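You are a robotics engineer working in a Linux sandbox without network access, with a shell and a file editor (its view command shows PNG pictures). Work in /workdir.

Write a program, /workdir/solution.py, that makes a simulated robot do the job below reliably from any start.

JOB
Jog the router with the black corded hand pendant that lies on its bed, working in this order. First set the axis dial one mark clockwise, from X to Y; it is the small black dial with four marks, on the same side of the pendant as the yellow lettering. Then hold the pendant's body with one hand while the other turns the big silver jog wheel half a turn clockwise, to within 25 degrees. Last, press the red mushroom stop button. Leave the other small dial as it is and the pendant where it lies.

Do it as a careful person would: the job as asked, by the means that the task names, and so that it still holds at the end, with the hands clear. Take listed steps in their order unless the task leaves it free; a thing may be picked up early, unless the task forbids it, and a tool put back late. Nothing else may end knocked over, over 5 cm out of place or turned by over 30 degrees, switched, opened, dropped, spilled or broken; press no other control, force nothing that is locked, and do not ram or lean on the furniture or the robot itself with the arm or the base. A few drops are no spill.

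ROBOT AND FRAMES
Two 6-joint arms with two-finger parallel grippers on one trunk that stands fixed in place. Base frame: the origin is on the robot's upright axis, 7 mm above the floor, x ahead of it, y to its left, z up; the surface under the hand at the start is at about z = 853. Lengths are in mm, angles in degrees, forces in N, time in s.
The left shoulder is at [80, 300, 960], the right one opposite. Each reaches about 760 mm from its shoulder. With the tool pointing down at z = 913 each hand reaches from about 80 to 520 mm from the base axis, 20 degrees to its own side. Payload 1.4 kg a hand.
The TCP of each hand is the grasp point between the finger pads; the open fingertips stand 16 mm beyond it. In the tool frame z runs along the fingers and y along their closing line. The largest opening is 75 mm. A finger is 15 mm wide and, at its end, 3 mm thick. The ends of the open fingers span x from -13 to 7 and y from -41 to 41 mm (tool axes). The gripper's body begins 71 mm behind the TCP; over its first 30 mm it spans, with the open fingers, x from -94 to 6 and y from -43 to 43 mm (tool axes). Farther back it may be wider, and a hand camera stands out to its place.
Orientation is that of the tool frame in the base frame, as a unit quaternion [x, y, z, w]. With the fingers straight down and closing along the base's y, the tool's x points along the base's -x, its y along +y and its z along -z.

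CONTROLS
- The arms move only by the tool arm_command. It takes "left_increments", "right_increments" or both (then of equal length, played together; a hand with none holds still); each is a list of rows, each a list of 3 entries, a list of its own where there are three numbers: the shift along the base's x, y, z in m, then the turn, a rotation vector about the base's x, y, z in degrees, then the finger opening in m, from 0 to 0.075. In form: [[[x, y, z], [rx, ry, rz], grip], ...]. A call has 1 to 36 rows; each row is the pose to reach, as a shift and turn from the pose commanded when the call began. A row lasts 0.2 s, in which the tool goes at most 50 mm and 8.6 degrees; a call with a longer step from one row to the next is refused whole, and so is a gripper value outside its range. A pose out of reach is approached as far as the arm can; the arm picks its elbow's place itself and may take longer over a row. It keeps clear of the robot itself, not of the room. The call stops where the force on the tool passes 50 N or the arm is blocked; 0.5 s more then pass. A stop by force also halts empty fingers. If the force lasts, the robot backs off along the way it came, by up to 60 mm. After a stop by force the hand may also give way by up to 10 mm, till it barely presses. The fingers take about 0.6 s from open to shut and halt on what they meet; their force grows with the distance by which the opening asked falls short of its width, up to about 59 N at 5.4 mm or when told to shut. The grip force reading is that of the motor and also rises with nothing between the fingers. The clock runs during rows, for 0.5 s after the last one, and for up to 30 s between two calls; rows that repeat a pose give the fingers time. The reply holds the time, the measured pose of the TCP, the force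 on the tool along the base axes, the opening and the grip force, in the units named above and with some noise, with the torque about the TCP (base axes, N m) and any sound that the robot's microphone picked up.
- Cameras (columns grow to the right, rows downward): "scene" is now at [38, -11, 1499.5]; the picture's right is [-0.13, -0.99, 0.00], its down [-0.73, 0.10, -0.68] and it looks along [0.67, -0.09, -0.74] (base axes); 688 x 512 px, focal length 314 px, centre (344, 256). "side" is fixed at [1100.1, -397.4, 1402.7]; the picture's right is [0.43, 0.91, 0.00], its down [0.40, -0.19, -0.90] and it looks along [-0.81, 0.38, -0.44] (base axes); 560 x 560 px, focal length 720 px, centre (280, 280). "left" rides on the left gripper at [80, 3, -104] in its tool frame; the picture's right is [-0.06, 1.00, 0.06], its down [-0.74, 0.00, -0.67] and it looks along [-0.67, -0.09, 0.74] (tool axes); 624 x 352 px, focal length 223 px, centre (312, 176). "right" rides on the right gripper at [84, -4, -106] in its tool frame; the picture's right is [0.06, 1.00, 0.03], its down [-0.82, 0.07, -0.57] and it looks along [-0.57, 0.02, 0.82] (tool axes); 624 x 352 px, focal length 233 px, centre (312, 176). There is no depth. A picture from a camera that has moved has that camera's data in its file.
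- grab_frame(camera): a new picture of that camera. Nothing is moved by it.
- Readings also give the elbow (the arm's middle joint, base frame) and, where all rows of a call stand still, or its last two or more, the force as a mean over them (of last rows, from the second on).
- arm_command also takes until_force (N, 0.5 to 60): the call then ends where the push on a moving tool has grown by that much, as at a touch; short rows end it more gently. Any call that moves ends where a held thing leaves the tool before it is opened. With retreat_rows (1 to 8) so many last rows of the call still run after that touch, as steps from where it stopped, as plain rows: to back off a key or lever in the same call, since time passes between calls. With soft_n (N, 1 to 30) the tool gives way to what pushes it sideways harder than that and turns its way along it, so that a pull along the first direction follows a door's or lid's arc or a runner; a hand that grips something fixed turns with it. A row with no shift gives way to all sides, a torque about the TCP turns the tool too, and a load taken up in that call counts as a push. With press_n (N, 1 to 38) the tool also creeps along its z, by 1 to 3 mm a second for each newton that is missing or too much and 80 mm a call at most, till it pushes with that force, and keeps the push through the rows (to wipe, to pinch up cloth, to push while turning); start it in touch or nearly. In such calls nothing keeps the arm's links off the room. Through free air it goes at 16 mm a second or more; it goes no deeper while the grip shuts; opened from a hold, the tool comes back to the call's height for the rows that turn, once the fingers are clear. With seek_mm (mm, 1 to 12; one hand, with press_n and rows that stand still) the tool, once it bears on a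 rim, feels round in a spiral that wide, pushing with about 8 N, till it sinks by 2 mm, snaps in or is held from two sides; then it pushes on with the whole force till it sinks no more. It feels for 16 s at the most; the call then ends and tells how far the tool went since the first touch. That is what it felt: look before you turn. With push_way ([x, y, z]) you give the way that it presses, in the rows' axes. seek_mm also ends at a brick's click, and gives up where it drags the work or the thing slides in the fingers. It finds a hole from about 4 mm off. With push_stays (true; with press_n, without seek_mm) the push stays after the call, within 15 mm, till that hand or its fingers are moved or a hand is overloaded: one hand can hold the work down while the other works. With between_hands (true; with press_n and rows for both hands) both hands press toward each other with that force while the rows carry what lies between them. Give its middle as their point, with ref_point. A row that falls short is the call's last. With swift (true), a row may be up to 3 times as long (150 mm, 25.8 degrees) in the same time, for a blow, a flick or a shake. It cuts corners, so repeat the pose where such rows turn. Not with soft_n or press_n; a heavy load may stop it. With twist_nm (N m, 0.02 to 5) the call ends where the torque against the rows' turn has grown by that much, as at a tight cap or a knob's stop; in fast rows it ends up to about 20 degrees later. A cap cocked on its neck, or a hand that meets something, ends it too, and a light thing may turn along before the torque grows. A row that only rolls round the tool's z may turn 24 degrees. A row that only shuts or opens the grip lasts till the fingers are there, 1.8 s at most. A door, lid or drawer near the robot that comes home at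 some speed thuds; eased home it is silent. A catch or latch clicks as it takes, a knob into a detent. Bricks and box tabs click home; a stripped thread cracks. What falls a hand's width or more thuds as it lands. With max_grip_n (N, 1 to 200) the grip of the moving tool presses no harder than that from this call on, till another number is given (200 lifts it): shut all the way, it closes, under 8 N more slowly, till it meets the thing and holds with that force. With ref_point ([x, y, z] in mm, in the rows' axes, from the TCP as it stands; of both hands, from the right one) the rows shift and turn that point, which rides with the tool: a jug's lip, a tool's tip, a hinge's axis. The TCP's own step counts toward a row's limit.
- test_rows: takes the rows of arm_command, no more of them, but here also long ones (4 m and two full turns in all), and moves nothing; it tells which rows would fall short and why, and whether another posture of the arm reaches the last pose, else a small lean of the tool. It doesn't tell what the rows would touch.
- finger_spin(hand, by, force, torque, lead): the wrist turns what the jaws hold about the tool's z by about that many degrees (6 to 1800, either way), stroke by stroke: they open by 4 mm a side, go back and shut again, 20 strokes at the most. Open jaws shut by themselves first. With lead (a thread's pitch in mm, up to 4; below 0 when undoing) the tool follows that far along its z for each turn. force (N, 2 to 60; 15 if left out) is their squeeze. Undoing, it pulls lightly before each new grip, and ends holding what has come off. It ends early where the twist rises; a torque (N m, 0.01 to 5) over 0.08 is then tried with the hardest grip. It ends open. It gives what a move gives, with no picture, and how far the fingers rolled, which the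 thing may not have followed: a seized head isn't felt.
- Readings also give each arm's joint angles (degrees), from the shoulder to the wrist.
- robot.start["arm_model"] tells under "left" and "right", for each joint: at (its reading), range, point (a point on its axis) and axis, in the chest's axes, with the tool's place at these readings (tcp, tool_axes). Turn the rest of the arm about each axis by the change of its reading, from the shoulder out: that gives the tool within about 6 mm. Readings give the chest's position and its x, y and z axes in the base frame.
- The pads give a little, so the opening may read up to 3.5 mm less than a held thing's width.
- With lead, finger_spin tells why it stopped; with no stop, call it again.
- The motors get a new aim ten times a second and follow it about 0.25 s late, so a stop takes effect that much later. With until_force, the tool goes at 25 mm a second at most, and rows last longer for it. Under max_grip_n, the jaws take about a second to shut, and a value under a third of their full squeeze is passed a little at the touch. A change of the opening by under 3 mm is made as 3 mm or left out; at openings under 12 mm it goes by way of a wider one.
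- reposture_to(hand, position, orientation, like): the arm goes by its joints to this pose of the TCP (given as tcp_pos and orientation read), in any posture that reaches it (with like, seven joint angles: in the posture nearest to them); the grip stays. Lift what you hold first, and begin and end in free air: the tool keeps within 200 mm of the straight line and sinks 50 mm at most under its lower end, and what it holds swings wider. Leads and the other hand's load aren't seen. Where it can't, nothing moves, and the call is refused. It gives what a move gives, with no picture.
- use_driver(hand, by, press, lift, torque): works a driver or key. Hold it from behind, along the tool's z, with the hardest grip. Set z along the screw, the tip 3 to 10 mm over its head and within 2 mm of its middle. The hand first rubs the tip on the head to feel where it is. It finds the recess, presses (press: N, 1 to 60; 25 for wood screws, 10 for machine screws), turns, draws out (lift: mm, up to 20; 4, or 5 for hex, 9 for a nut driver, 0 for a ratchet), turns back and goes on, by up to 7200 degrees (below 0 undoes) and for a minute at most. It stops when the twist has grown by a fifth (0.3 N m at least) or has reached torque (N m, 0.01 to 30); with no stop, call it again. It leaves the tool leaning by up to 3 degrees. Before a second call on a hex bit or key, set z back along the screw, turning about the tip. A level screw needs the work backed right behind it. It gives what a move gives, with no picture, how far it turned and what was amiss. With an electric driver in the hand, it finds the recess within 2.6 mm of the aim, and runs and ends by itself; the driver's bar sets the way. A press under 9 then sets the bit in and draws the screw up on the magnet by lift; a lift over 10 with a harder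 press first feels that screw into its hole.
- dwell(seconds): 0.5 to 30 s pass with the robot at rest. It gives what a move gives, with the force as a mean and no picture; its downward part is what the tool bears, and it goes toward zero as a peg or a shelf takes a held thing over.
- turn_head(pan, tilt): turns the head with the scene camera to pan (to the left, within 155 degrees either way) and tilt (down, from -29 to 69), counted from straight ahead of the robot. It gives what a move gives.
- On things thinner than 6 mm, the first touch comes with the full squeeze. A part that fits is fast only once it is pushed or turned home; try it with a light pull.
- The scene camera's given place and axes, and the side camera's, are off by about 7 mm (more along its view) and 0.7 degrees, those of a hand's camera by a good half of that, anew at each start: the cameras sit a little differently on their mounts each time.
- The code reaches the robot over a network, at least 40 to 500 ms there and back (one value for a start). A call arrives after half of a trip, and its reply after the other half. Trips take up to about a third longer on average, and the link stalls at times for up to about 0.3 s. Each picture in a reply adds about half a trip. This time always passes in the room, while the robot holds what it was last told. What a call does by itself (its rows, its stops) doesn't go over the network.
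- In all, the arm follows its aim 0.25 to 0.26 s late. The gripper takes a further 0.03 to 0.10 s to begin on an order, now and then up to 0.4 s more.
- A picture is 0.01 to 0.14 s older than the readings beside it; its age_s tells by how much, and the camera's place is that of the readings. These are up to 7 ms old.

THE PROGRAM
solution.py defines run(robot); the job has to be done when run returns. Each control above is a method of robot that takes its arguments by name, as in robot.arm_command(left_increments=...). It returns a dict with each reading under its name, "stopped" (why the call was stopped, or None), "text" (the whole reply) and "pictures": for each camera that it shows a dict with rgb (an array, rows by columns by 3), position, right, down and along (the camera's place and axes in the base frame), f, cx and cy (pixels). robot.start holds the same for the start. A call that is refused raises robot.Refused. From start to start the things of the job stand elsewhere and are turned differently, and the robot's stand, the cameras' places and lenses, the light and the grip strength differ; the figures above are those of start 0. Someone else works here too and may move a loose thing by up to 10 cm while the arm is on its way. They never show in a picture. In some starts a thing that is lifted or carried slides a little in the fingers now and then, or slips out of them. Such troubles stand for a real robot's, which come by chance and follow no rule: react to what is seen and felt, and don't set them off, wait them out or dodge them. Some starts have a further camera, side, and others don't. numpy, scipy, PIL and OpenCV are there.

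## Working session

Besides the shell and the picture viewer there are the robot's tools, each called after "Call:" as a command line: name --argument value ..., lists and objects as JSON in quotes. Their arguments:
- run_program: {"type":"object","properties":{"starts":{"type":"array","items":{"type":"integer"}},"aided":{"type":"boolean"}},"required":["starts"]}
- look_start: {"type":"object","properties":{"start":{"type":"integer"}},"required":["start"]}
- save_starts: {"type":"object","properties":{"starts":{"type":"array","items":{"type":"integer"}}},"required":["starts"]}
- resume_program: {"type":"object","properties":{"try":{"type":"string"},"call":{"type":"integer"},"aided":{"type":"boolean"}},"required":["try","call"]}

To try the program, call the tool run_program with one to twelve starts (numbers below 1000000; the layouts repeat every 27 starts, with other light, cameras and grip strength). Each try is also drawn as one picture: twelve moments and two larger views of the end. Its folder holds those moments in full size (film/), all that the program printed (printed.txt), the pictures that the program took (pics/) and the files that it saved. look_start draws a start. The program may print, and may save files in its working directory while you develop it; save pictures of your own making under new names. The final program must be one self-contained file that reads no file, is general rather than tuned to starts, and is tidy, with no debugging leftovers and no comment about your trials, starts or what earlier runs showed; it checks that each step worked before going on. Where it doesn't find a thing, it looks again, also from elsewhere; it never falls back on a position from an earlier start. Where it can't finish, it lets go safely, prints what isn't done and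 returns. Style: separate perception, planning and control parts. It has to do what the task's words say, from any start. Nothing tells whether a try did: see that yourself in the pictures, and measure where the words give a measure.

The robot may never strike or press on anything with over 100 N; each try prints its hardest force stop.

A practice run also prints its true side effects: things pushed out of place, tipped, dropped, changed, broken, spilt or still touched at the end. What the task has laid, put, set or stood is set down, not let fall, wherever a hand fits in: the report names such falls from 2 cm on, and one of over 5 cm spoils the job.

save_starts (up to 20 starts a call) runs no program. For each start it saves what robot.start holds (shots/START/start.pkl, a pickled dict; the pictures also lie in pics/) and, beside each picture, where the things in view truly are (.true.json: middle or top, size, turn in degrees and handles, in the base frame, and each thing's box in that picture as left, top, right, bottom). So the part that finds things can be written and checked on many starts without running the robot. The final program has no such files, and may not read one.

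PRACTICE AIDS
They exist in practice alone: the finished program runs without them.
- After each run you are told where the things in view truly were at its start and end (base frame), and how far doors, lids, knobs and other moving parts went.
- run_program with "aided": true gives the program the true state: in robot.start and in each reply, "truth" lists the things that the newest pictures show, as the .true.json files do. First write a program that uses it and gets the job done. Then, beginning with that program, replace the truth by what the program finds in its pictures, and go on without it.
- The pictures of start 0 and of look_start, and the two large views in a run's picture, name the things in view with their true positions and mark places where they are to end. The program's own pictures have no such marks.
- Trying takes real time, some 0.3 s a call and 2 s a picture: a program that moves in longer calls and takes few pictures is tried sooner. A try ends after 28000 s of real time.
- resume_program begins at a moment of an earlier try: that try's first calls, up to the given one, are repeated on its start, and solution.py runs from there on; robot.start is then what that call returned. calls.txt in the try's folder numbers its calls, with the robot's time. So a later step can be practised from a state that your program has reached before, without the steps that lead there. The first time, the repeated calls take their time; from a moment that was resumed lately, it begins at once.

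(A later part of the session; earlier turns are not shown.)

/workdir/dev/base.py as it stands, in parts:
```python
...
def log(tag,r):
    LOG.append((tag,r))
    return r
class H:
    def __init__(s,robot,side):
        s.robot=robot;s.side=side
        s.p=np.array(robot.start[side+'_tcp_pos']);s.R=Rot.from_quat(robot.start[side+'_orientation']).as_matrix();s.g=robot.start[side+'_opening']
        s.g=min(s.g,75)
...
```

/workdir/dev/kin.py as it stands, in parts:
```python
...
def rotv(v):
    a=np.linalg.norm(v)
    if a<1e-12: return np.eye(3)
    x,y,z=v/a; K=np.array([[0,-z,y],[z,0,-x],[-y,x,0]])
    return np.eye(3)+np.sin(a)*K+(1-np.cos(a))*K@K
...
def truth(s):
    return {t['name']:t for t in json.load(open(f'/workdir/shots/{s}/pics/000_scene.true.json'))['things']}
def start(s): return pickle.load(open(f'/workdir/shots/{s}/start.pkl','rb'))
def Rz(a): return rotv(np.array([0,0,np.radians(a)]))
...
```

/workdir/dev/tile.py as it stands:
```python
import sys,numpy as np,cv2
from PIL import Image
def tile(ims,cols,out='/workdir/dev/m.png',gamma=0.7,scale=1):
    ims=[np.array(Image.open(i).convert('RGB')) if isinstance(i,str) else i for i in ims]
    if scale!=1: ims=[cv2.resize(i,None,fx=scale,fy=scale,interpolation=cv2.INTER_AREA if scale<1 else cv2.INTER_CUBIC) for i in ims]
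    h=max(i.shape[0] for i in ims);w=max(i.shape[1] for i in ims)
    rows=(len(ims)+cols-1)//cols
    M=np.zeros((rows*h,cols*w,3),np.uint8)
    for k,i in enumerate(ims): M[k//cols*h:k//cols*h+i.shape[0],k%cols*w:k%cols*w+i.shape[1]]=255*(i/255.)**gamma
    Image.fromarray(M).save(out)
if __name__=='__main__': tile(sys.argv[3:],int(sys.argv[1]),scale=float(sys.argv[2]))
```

View /workdir/dev/m.png

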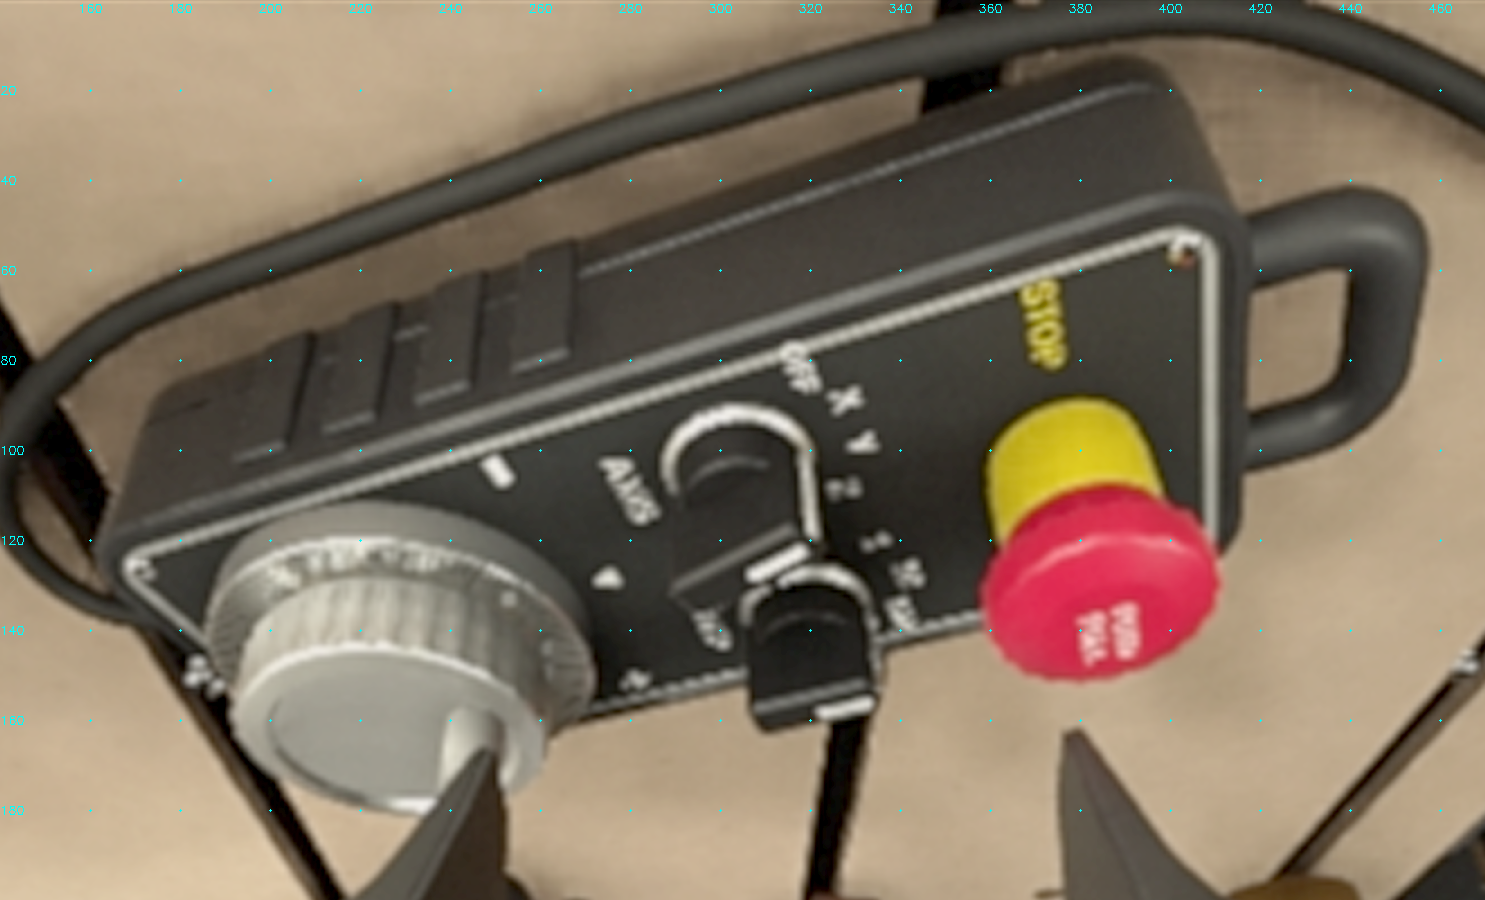

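```bash
cd /workdir && cat > dev/trk.py <<'E'
import numpy as np, cv2
from scipy.spatial.transform import Rotation as Rot
from scipy.ndimage import map_coordinates
from kin import rotv,Rz
PAR=dict(ow=31.,oy0=-87.,oy1=77.,orr=5.,oz=38.3,bw=35.,by0=-91.,by1=81.,br=9.,bb=2.5,
 cr=14.,cz0=59.,cz1=65.,cr2=11.,cz2=68.,cr3=11.,cz3=56.,yr=10.,sr=28.,sz=44.,kr=22.,kz=57.,sy=52.5,wy=-55.4)
def ring(cx,cy,r,z,n=40):
    a=np.arange(n)*2*np.pi/n
    return np.c_[cx+r*np.cos(a),cy+r*np.sin(a),np.full(n,z)]
def rrect(w,y0,y1,r,z,n=5):
    out=[]
    for k,(cx,cy) in enumerate(((w-r,y1-r),(r-w,y1-r),(r-w,y0+r),(w-r,y0+r))):
        a=(k+np.linspace(0,1,n))*np.pi/2
        out.append(np.c_[cx+r*np.cos(a),cy+r*np.sin(a),np.full(n,z)])
    return np.vstack(out)
def parts(p):
    sy,wy=p['sy'],p['wy'];b=p['bb']
    return dict(
     outline=rrect(p['ow'],p['oy0'],p['oy1'],p['orr'],p['oz']),
     body=np.vstack([rrect(p['bw']-i,p['by0']+i,p['by1']-i,p['br']-i,z) for i,z in ((b,0),(.3*b,.3*b),(0,b),(0,38-b),(.3*b,38-.3*b),(b,38))]),
     cap=np.vstack([ring(0,sy,p['cr'],p['cz0']),ring(0,sy,p['cr'],p['cz1']),ring(0,sy,p['cr2'],p['cz2']),ring(0,sy,p['cr3'],p['cz3'])]),
     collar=np.vstack([ring(0,sy,p['yr'],38.3),ring(0,sy,p['yr'],56)]),
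     skirt=np.vstack([ring(0,wy,p['sr'],38.3),ring(0,wy,p['sr'],p['sz'])]),
     knob=np.vstack([ring(0,wy,p['kr'],p['sz']),ring(0,wy,p['kr'],p['kz'])]),
     axis=np.vstack([ring(-16.5,8.6,10,38,12),ring(-16.5,8.6,9,60,12)]),
     step=np.vstack([ring(16.5,8.6,10,38,12),ring(16.5,8.6,9,60,12)]),
     loop=np.array([[x,y,z] for x in (-22,22) for y in (80,107) for z in (18,30)],float),
     gland=np.array([[x,y,z] for x in (-7,7) for y in (-90,-108) for z in (10,24)],float))
def proj(pic,Q): return Q[...,:2]/Q[...,2:]*pic['f']+[pic['cx']-.5,pic['cy']-.5]
def campose(pic): return np.array([pic['right'],pic['down'],pic['along']]).T,np.array(pic['position'])
def maps(pic):
    f=cv2.GaussianBlur(pic['rgb'].astype(np.float32),(0,0),0.6);r,g,b=f[...,0],f[...,1],f[...,2]
    return dict(grey=f.mean(2),red=r-g,yellow=g-b,blue=b,r=r)
KIND=dict(outline=('grey',0),body=('r',1),cap=('red',-1),collar=('yellow',-1),skirt=('blue',-1),knob=('red',1))
def inside(poly,uv,m):
    e=np.roll(poly,-1,0)-poly;n=np.c_[e[:,1],-e[:,0]];n/=np.linalg.norm(n,axis=1)[:,None]+1e-9
    return ((uv[:,None]-poly)*n).sum(2).max(1)<m
def samples(pic,R,t,P,mask=None):
    hull={}
    for k,X in P.items():
        Q=X@R.T+t;Q[:,2]=np.maximum(Q[:,2],5)
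        uv=proj(pic,Q);i=cv2.convexHull(uv.astype(np.float32),returnPoints=False)[:,0];hull[k]=(i,uv[i])
    out={}
    H,W=pic['rgb'].shape[:2]
    for k in KIND:
        i,uv=hull[k];e=np.roll(uv,-1,0)-uv;l=np.linalg.norm(e,axis=1);c=np.r_[0,np.cumsum(l)]
        s=np.arange(0,c[-1],max(3,c[-1]/300));j=np.searchsorted(c,s,'right')-1;fr=((s-c[j])/l[j])[:,None]
        a,b=i[j],np.roll(i,-1)[j]
        X=P[k][a]*(1-fr)+P[k][b]*fr;u=proj(pic,X@R.T+t);n=np.c_[e[j,1],-e[j,0]]/l[j,None]
        ok=(u[:,0]>3)&(u[:,0]<W-4)&(u[:,1]>3)&(u[:,1]<H-4)
        if k!='cap':
            for o in P:
                if o not in (k,'body','outline') and not (k=='outline' and o in('loop','gland')): ok&=~inside(hull[o][1],u,2)
        if k=='skirt': ok&=inside(hull['outline'][1],u,-2)
        if k=='knob': ok&=~inside(hull['body'][1],u,2)
        if k=='body': ok&=~inside(hull['outline'][1],u,3)
        if k=='outline': ok&=inside(hull['body'][1],u,-2)
        if mask is not None: ok[ok]=~mask[u[ok,1].astype(int),u[ok,0].astype(int)]
        out[k]=(a[ok],b[ok],fr[ok],u[ok],n[ok])
    return out
def match(M,S,rad):
    out={};d=np.arange(-rad-2,rad+2.01,.5)
    for k,(a,b,fr,u,n) in S.items():
        if not len(u): continue
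        q=u[:,None]+d[None,:,None]*n[:,None];v=map_coordinates(M[KIND[k][0]],[q[...,1],q[...,0]],order=1,mode='nearest')
        if KIND[k][1]==0: r=v[:,3:-3]-.5*(v[:,:-6]+v[:,6:]); g=v[:,3:-3]-np.maximum(v[:,:-6],v[:,6:])
        else: r=g=KIND[k][1]*(v[:,5:-1]-v[:,1:-5])
        dd=d[3:-3];j=1+np.argmax((np.where(g>3,r,0)*np.exp(-.5*(dd/rad)**2))[:,1:-1],1);I=np.arange(len(u))
        l,m,h=r[I,j-1],r[I,j],r[I,j+1];off=dd[j]+.5*np.clip(.5*(l-h)/np.minimum(l-2*m+h,-1e-3),-1,1)
        ok=g[I,j]>7
        out[k]=(a[ok],b[ok],fr[ok],(u+off[:,None]*n)[ok],n[ok])
    return out
def resid(pic,R,t,P,C):
    return np.concatenate([((proj(pic,(P[k][a]*(1-fr)+P[k][b]*fr)@R.T+t)-u)*n).sum(1) for k,(a,b,fr,u,n) in C.items()])
def refine(pic,R,t,P,mask=None,rads=(16,16,12,12,8,8,5,5,3,2,2)):
    M=maps(pic)
    for rad in rads:
        C=match(M,samples(pic,R,t,P,mask),rad)
        X=np.vstack([P[k][a]*(1-fr)+P[k][b]*fr for k,(a,b,fr,u,n) in C.items()]);u=np.vstack([c[3] for c in C.values()]);n=np.vstack([c[4] for c in C.values()])
        for it in range(5):
            Y=X@R.T;Q=Y+t;r=((proj(pic,Q)-u)*n).sum(1)
            g=np.c_[n,-(n*Q[:,:2]).sum(1)/Q[:,2]]*pic['f']/Q[:,2:]
            J=np.c_[np.cross(Y,g),g];w=1/(1+(r/(.25*rad))**2)
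            d=-np.linalg.solve((J.T*w)@J+np.diag([3000.]*3+[.3]*3)*rad/4,(J.T*w)@r)
            R=rotv(d[:3])@R;t=t+d[3:]
    return R,t,C,r
def draw(pic,R,t,P,mask=None,s=3,size=(300,200)):
    c=proj(pic,np.array([0,0,38.])@R.T+t);o=np.clip(c-np.array(size)/2,0,np.array(pic['rgb'].shape[1::-1])-size)
    im=cv2.warpAffine(pic['rgb'],np.array([[s,0,-s*o[0]],[0,s,-s*o[1]]]),(int(size[0]*s),int(size[1]*s)),flags=cv2.INTER_CUBIC)
    for k,v in samples(pic,R,t,P,mask).items():
        for q in v[3]: cv2.circle(im,tuple(np.round((q-o)*s).astype(int).tolist()),1,(0,255,0),-1)
    return im
def redshift(pic,R,t):
    f=pic['rgb'].astype(float);m=((f[...,0]-f[...,1]>70)&(f[...,1]<.5*f[...,0])).astype(np.uint8)
    n,l,st,ce=cv2.connectedComponentsWithStats(m);Q=R@np.array([0,52.5,63])+t;u=proj(pic,Q)
    i=1+np.argmin(np.linalg.norm(ce[1:]-u,axis=1)+1000*(st[1:,4]<30))
    return t+np.r_[(ce[i]-u)*Q[2]/pic['f'],0]
E
cat > dev/t1.py <<'E'
from trk import *
from tile import tile
import pickle
L=pickle.load(open('/workdir/runs/004_start2/log.pkl','rb'));P=parts(PAR);ims=[];V=[]
for tag,r in L:
    if tag!='pic': continue
    cam,pic=list(r['pictures'].items())[0]
    if cam=='scene' or len(ims)>=9: continue
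    p=[x for x in r['truth'] if x['name']=='jog pendant'][0];c=np.array(p['centre']);c[2]=p['foot_top_z'][0]
    Rc,pc=campose(pic);Rc=Rot.from_matrix(Rc).as_matrix();R0=Rc.T@Rz(p['yaw']);t0=Rc.T@(c-pc)
    R,t,C,res=refine(pic,R0,redshift(pic,R0,t0),P)
    print(cam,np.round(Rc@(t-t0),1),np.round(Rc@Rot.from_matrix(R@R0.T).as_rotvec(degrees=True),1),len(res),np.median(abs(res)))
    ims.append(draw(pic,R,t,P,s=1.8));V.append((pic,R,t))
tile(ims,3);pickle.dump(V,open('V.pkl','wb'))
E
cd dev; python3 t1.py
```

```text
left [  6.9 -14.8   7. ] [-3.3 -2.   2. ] 320 0.5934805439833548
left [  3.4 -20.2   3.3] [-3.3 -2.5  1.5] 309 0.5707106314759036
left [  9.1 -18.4   0.7] [-4.  -4.2  0.4] 303 0.5215488349321146
left [ -8.1 -23.8   4.7] [-15.   13.2  -2.3] 249 0.39805872344952886
left [ -2.7 -13.    5. ] [-3.4 -0.5  2.1] 265 0.3735342764713375
left [ -0.9 -21.7   3.3] [-5.   2.2  2.1] 213 0.3111094444950161
left [ 0.3 -7.8  1.4] [-1.6 -2.4  3. ] 262 0.7107837075365684
side [34.4 32.4 22. ] [ 5.1 -1.8 -3.9] 186 0.4999014640992526
right [-15.2 -53.3  22.9] [ -9.8   4.1 -10.5] 114 0.5124261147820393
```

View /workdir/dev/m.png

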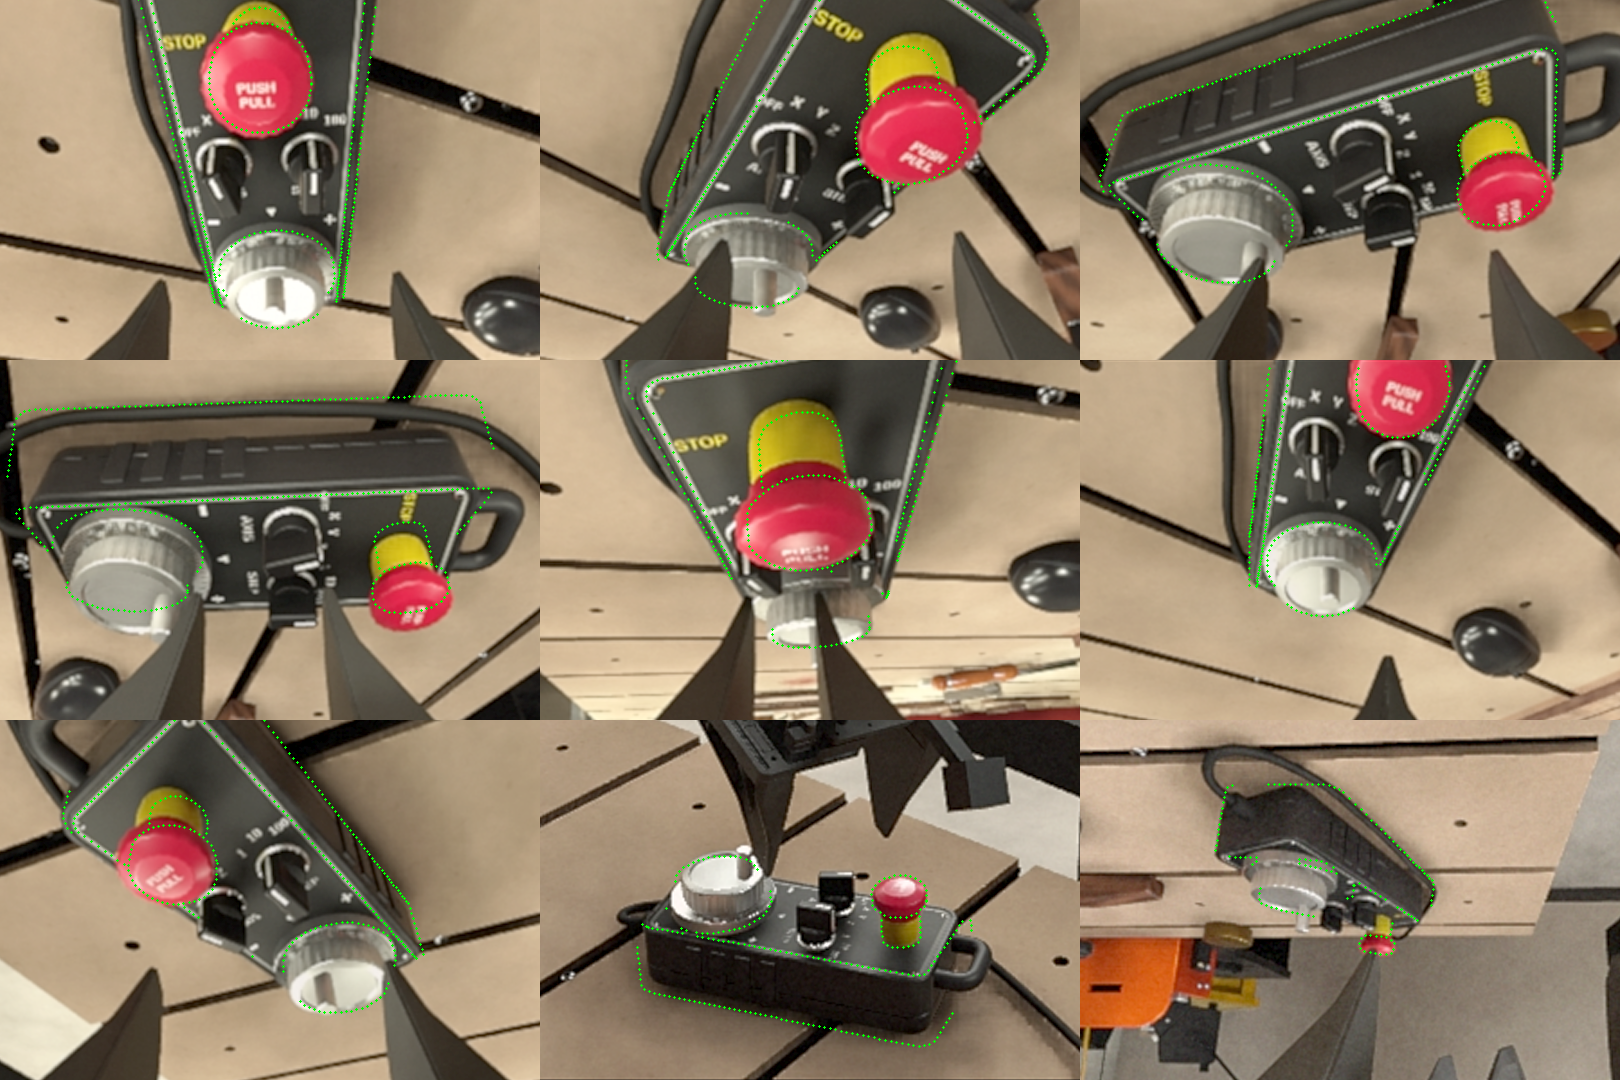

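```bash
cd /workdir/dev && cat > ba.py <<'E'
from trk import *
from kin import start,truth
from tile import tile
import pickle
from scipy.optimize import least_squares
# precise pivots from the truth tables
A={k:[] for k in('axis selector dial','step selector dial','jog wheel','emergency stop button')}
for s in range(27):
    T=truth(s);p=T['jog pendant'];c=np.array(p['centre']);c[2]-=19
    for k in A: A[k].append([Rz(p['yaw']).T@(np.array(v)-c) for v in (T[k].get('pivot',T[k]['centre']),T[k]['centre'],T[k]['handles'][0])])
for k in A: print(k,np.round(np.mean(A[k],0),2).tolist())
V=[]
for s in range(40):
    pic=start(s)['pictures']['side'];p=truth(s)['jog pendant'];c=np.array(p['centre']);c[2]-=19
    Rc,pc=campose(pic);Rc=Rot.from_matrix(Rc).as_matrix();R0=Rc.T@Rz(p['yaw']);t0=Rc.T@(c-pc)
    V.append([pic,R0,redshift(pic,R0,t0),R0,t0,np.array([100,100,100,.02,.02,.15])])
par=dict(PAR,cr=15,oy0=-85,oy1=76,by0=-89,by1=80,bw=34,ow=30.5)
free=[k for k in par if k not in('sy','wy','oz')]
def ba(rads,move):
  for rad in rads:
    P=parts(par);Ps=[parts(dict(par,**{k:par[k]+.01})) for k in free]
    Cs=[match(maps(v[0]),samples(v[0],v[1],v[2],P),rad) for v in V]
    for it in range(3):
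        P=parts(par);Ps=[parts(dict(par,**{k:par[k]+.01})) for k in free]
        Hs=np.eye(len(free))*(5 if move else 1e9);gs=np.zeros(len(free));blk=[];allr=[]
        for v,C in zip(V,Cs):
            pic,R,t,R0,t0,wp=v;r=resid(pic,R,t,P,C);allr.append(np.median(abs(r)))
            Jm=np.array([(resid(pic,R,t,Pk,C)-r)/.01 for Pk in Ps]).T
            Jp=np.array([(resid(pic,rotv(e[:3])@R,t+e[3:],P,C)-r)/1e-4 for e in np.eye(6)*1e-4]).T
            w=1/(1+(r/(.25*rad))**2)
            App=(Jp.T*w)@Jp+np.diag(wp**2)*4;gp=(Jp.T*w)@r+4*wp**2*np.r_[Rot.from_matrix(R@R0.T).as_rotvec(),t-t0];Apm=(Jp.T*w)@Jm;Ai=np.linalg.inv(App)
            Hs+=(Jm.T*w)@Jm-Apm.T@Ai@Apm;gs+=(Jm.T*w)@r-Apm.T@Ai@gp;blk.append((Ai,gp,Apm))
        dm=-np.linalg.solve(Hs,gs)
        for k,d in zip(free,dm): par[k]+=d
        for v,(Ai,gp,Apm) in zip(V,blk):
            d=-Ai@(gp+Apm@dm);v[1]=rotv(d[:3])@v[1];v[2]=v[2]+d[3:]
  print({k:round(float(x),2) for k,x in par.items()},np.round(allr,2))
ba((4,4,3),False);ba((4,3,3,2,2),True)
L=pickle.load(open('/workdir/runs/004_start2/log.pkl','rb'))
for tag,r in L:
    if tag!='pic' or 'left' not in r['pictures']: continue
    pic=r['pictures']['left']
    p=[x for x in r['truth'] if x['name']=='jog pendant'][0];c=np.array(p['centre']);c[2]=p['foot_top_z'][0]
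    Rc,pc=campose(pic);Rc=Rot.from_matrix(Rc).as_matrix();R0=Rc.T@rotv(np.radians([-3,-2,1.5]))@Rz(p['yaw']);t0=Rc.T@(c-pc+[3,-17,3])
    R,t,C,res=refine(pic,R0,redshift(pic,R0,t0),parts(par),rads=(10,8,8,5,5,3,2,2))
    V.append([pic,R,t,R0,t0,np.array([5,5,5,.02,.02,.02])])
ba((4,4,3,3,2,2,2,2),True)
for pic,R,t,R0,t0,_ in V[40:]:
    Rc,pc=campose(pic);print(np.round(Rc@(t-t0),1),np.round(Rc@Rot.from_matrix(R@R0.T).as_rotvec(degrees=True),1))
tile([draw(v[0],v[1],v[2],parts(par),s=1.8) for v in V[-9:]],3);pickle.dump((par,V),open('V.pkl','wb'))
E
time python3 ba.py
```

```text
axis selector dial [[-16.43, 8.61, 38.0], [-16.43, 8.61, 49.07], [-16.43, 8.61, 54.0]]
step selector dial [[16.62, 8.66, 38.0], [16.62, 8.66, 49.07], [16.62, 8.66, 54.0]]
jog wheel [[0.18, -55.4, 38.0], [0.13, -55.01, 48.85], [0.04, -40.95, 70.0]]
emergency stop button [[0.13, 52.64, 57.56], [0.13, 52.64, 57.56], [0.13, 52.64, 66.0]]
{'ow': 30.5, 'oy0': -85.0, 'oy1': 76.0, 'orr': 5.0, 'oz': 38.3, 'bw': 34.0, 'by0': -89.0, 'by1': 80.0, 'br': 9.0, 'bb': 2.5, 'cr': 15.0, 'cz0': 59.0, 'cz1': 65.0, 'cr2': 11.0, 'cz2': 68.0, 'cr3': 11.0, 'cz3': 56.0, 'yr': 10.0, 'sr': 28.0, 'sz': 44.0, 'kr': 22.0, 'kz': 57.0, 'sy': 52.5, 'wy': -55.4} [0.37 0.79 0.78 0.74 0.41 0.64 1.   0.54 0.5  0.38 0.48 0.45 0.64 0.69
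 1.13 0.63 0.53 0.65 0.53 0.42 0.64 0.36 0.41 0.44 0.38 0.55 0.72 0.69
 0.53 0.64 0.58 0.38 0.51 0.89 0.64 0.6  0.48 0.33 0.63 0.51]
{'ow': 31.01, 'oy0': -88.77, 'oy1': 73.59, 'orr': 7.32, 'oz': 38.3, 'bw': 35.69, 'by0': -93.13, 'by1': 78.0, 'br': 11.38, 'bb': 5.72, 'cr': 14.71, 'cz0': 63.37, 'cz1': 68.11, 'cr2': 13.25, 'cz2': 69.49, 'cr3': 11.35, 'cz3': 55.87, 'yr': 10.32, 'sr': 29.33, 'sz': 47.36, 'kr': 23.11, 'kz': 60.24, 'sy': 52.5, 'wy': -55.4} [0.22 0.23 0.23 0.2  0.12 0.15 0.24 0.17 0.14 0.13 0.16 0.21 0.22 0.2
 0.23 0.25 0.19 0.17 0.21 0.09 0.2  0.12 0.19 0.18 0.18 0.29 0.18 0.19
 0.21 0.24 0.19 0.23 0.14 0.29 0.18 0.18 0.2  0.16 0.13 0.19]
{'ow': 31.0, 'oy0': -88.84, 'oy1': 73.51, 'orr': 6.73, 'oz': 38.3, 'bw': 36.12, 'by0': -93.48, 'by1': 78.49, 'br': 12.6, 'bb': 5.97, 'cr': 15.0, 'cz0': 63.21, 'cz1': 67.79, 'cr2': 13.07, 'cz2': 69.44, 'cr3': 11.18, 'cz3': 55.67, 'yr': 10.37, 'sr': 29.47, 'sz': 47.11, 'kr': 23.25, 'kz': 59.97, 'sy': 52.5, 'wy': -55.4} [0.27 0.21 0.26 0.21 0.13 0.17 0.29 0.18 0.15 0.15 0.15 0.27 0.27 0.24
 0.27 0.27 0.21 0.23 0.2  0.14 0.27 0.15 0.22 0.24 0.16 0.29 0.19 0.21
 0.23 0.24 0.21 0.34 0.18 0.3  0.21 0.16 0.16 0.15 0.15 0.21 0.35 0.3
 0.17 0.18 0.54 0.32 0.29]
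[3.4 3.5 1.4] [ 1.1 -0.4  0.6]
[-0.4  0.2 -2. ] [ 0.4 -0.4  0.2]
[ 4.9  0.8 -4.3] [-0.2 -0.3  0.1]
[ 9.6  6.3 -2.6] [-0.  -0.5  0.5]
[-6.3  5.6  0. ] [-0.1  0.9  1.3]
[-2.3 -2.3 -2.7] [-0.1  1.2  0.6]
[-7.4 10.5 -3.5] [0.2 2.8 1.5]
real	0m15.908s
user	0m15.698s
sys	0m0.293s
```

View /workdir/dev/m.png

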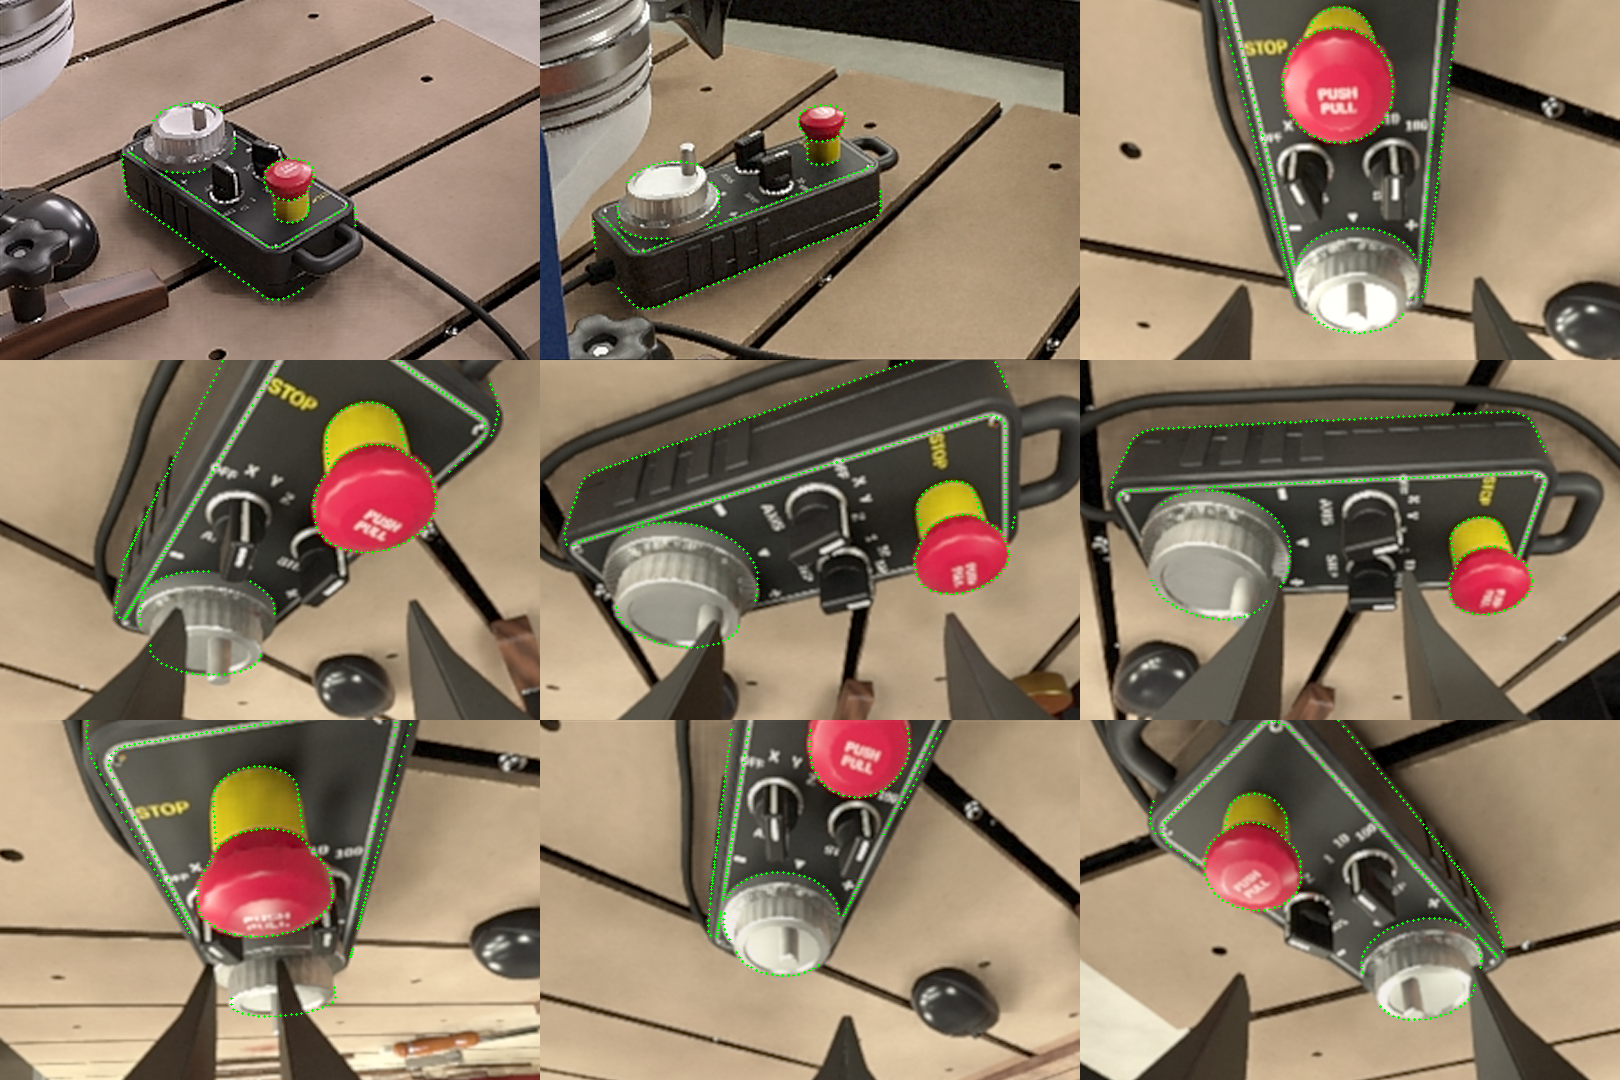

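```bash
cd /workdir/dev && cat > fit2.py <<'E'
from trk import *
from tile import tile
import pickle
from scipy.optimize import minimize
par,V=pickle.load(open('V.pkl','rb'));P=parts(par)
OFF=np.array([0,-7.5,0])
G=[(v[0],v[1],v[2]+v[1]@OFF,maps(v[0])) for v in V]
def hullof(pic,R,t,X):
    uv=proj(pic,X@R.T+t);return uv[cv2.convexHull(uv.astype(np.float32),returnPoints=False)[:,0]]
HB=[[hullof(pic,R,t,P[k]-OFF) for k in('body','cap','collar','knob','axis','step')] for pic,R,t,M in G]
def val(m,u): return map_coordinates(m,[u[...,1],u[...,0]],order=1,mode='nearest')
def centre(a,ye,rc,z):
    h=[[a,y,z] for y in np.linspace(87,ye-rc,6)[:-1]]+[[a-rc+rc*np.cos(q),ye-rc+rc*np.sin(q),z] for q in np.linspace(0,np.pi/2,5)]+[[x,ye,z] for x in np.linspace(a-rc,1,4)[1:]]
    h=np.array(h);return np.vstack([h,h[::-1]*[-1,1,1]])
def tube(C,r):
    T=np.gradient(C,axis=0);tot=0
    for (pic,R,t,M),hb in zip(G,HB):
        n=np.cross(T,C+R.T@t);n/=np.linalg.norm(n,axis=1)[:,None]
        for sg in(1,-1):
            u=proj(pic,(C+sg*r*n)@R.T+t);d=proj(pic,(C+sg*(r+1)*n)@R.T+t)-u;d/=np.linalg.norm(d,axis=1)[:,None]
            ok=np.ones(len(u),bool)
            for h in hb: ok&=~inside(h,u,2)
            tot+=((val(M['r'],u+d)-val(M['r'],u-d))*ok).sum()
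    return -tot/1000
best=min((minimize(lambda x:tube(centre(*x[:4]),x[4]),[a,110,8,z,4],method='Nelder-Mead',options=dict(xatol=.05,fatol=.05)) for a,z in((18,24),(16,20))),key=lambda r:r.fun);print('loop',best.x.round(1),best.fun)
r=minimize(lambda x:tube(np.array([[0,y,x[0]] for y in np.linspace(-88,-98,5)]),x[1]),[17,6],method='Nelder-Mead');print('gland',r.x.round(1),r.fun)
# pointer marks
def mark(x,cx,ang):
    z,r0,r1=x;tot=0
    for pic,R,t,M in G[40:]:
        f=lambda p:val(M['blue'],proj(pic,(np.array(p)@Rz(-ang).T+[cx,16,z])@R.T+t)).mean()
        rr=np.linspace(r0+.7,r1-.7,6)
        tot+=f([[0,y,0] for y in rr])-.5*f([[s,y,0] for y in rr for s in(-2,2)])-.25*f([[0,r0-.7,0]])+.25*f([[0,r0+.7,0]])-.25*f([[0,r1+.7,0]])+.25*f([[0,r1-.7,0]])
    return -tot
for cx,ang in((-16.5,-15),(16.5,0)):
    r=min((minimize(mark,[z,1,8],args=(cx,ang),method='Nelder-Mead') for z in(58,60,62)),key=lambda r:r.fun);print('mark',r.x.round(1),r.fun)
ims=[]
def wire(im,pic,R,t,X,o,s,col):
    for q in proj(pic,X@R.T+t): cv2.circle(im,tuple(np.round((q-o)*s).astype(int).tolist()),1,col,-1)
for i,c,half in((41,[0,-40,60],45),(42,[0,10,50],45),(46,[0,-40,60],45),(14,[0,-15,55],45),(9,[0,-15,55],45),(43,[0,75,35],50)):
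    pic,R,t,M=G[i];s=225/half;o=proj(pic,np.array(c,float)@R.T+t)-half
    im=cv2.warpAffine(pic['rgb'],np.array([[s,0,-s*o[0]],[0,s,-s*o[1]]]),(450,450),flags=cv2.INTER_CUBIC)
    wire(im,pic,R,t,np.vstack([ring(0,-33.5,4,60,12),ring(0,-33.5,4,76,12),ring(0,-48,23,60),ring(0,-48,29.5,44)]),o,s,(255,0,0))
    B=np.array([[x,y,z] for x in(-3.5,3.5) for y in np.linspace(-9,9,7) for z in(44,61)])
    wire(im,pic,R,t,np.vstack([B@Rz(15).T+[-16.5,16,0],B+[16.5,16,0]]),o,s,(0,255,0))
    wire(im,pic,R,t,centre(*best.x[:4]),o,s,(0,255,255));ims.append(im)
tile(ims,3,gamma=.6)
E
time python3 fit2.py
```

```text
loop [ 16.8 106.2   7.4  28.    4.8] -39.79402160644531
gland [16.4  6.3] -2.746701240539551
mark [61.5  0.6  9.2] -1387.589599609375
mark [61.5  0.9  9.2] -1293.3818359375
real	0m12.282s
user	0m11.912s
sys	0m0.435s
```

View /workdir/dev/m.png

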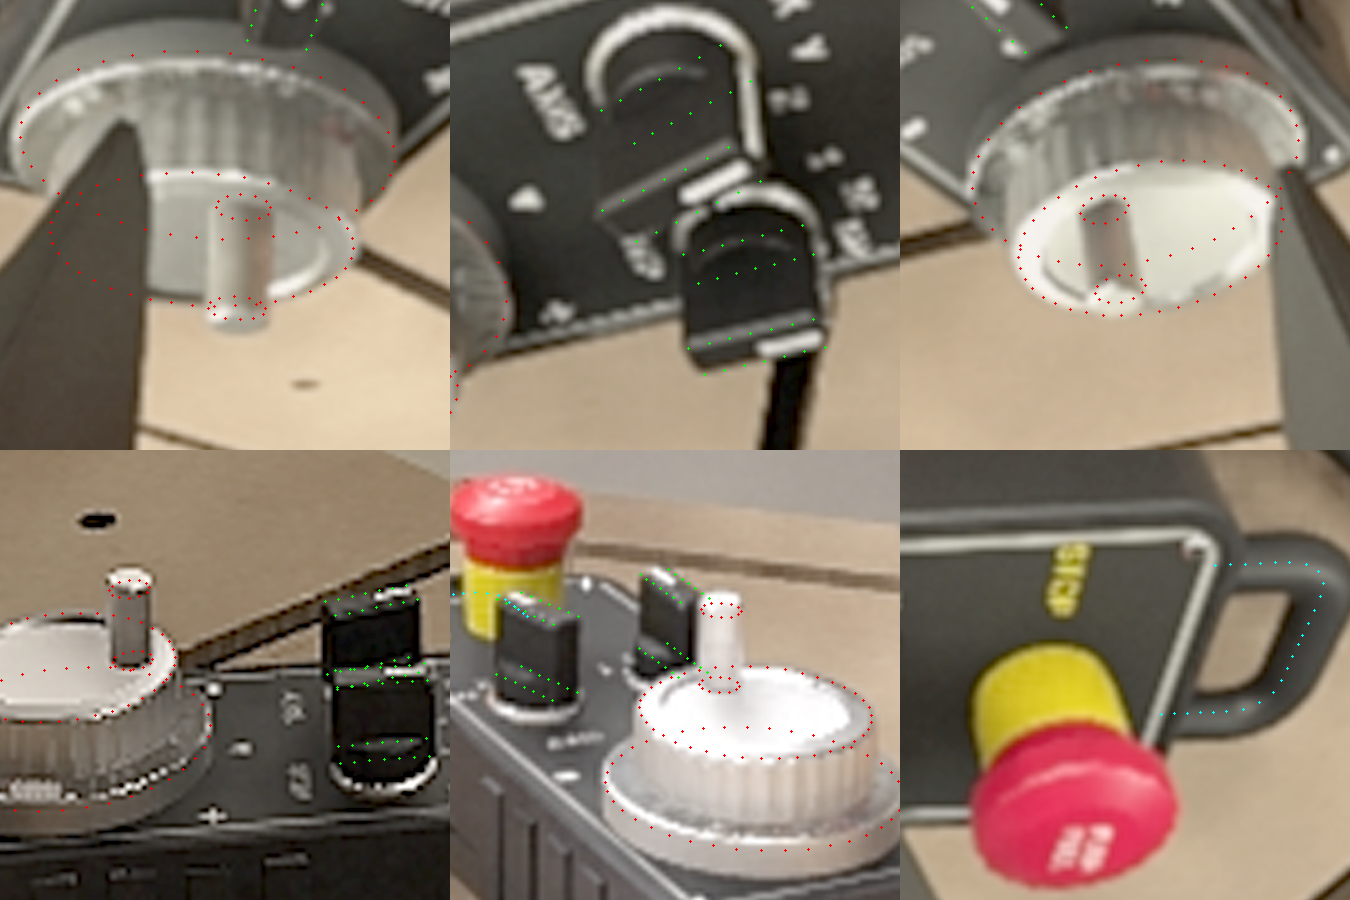

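```bash
cd /workdir/dev && cat > fing.py <<'E'
from trk import *
from kin import start
from tile import tile
import pickle
L=pickle.load(open('/workdir/runs/004_start2/log.pkl','rb'));views=[];last=None
for tag,r in L:
    if tag=='go': last=r
    elif 'side' in r['pictures']: views+=[(r['pictures']['side'],last,h) for h in('left','right')]
for s in range(40):
    st=start(s);views+=[(st['pictures']['side'],st,h) for h in('left','right')]
c=[[],[]]
for pic,r,h in views:
    R=Rot.from_quat(r[h+'_orientation']).as_matrix();p=np.array(r[h+'_tcp_pos']);Rc,pc=campose(pic)
    u=proj(pic,(np.array([p+R@[0,0,20],p+R@[-90,0,-70]])-pc)@Rc)
    if u.min()<15 or u.max()>545: continue
    d=R.T@(pc-p);n=np.linalg.norm(d)
    for k in(0,1): c[k].append((abs(d[k])/n,len(c[k]),pic,R,p,np.sign(d[k]),r[h+'_opening']))
ims=[];s=3
for k in(1,0):
  for sc,_,pic,R,p,sg,g in sorted(c[k],reverse=True)[:3]:
    print(k,sc,sg,g)
    a0=-110 if k==1 else -85
    A,Z=np.meshgrid(np.arange(510)/s+a0,np.arange(510)/s-135)
    X=np.stack([A,0*A+sg*g/2,Z],-1) if k==1 else np.stack([0*A,A,Z],-1)
    Rc,pc=campose(pic);u=proj(pic,(X@R.T+p-pc)@Rc).astype(np.float32)
    im=(255*(cv2.remap(pic['rgb'],u[...,0],u[...,1],cv2.INTER_CUBIC)/255)**.55).astype(np.uint8)
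    for a in range(-100,90,20):
        cv2.putText(im,str(a),((a-a0)*s-12,12),0,.4,(0,255,255))
        for z in range(-120,40,20): cv2.circle(im,((a-a0)*s,(z+135)*s),1,(0,255,255),-1);cv2.putText(im,str(z),(0,(z+135)*s+4),0,.4,(0,255,255))
    ims.append(im)
tile(ims,3,gamma=1)
E
python3 fing.py
```

```text
1 0.94293001492581 -1.0 75.1
1 0.9196670642844635 -1.0 75.1
1 0.9085351443512978 -1.0 75.0
0 0.9179072475788943 -1.0 29.9
0 0.896434393737776 -1.0 75.1
0 0.8867145416498828 -1.0 74.9
```

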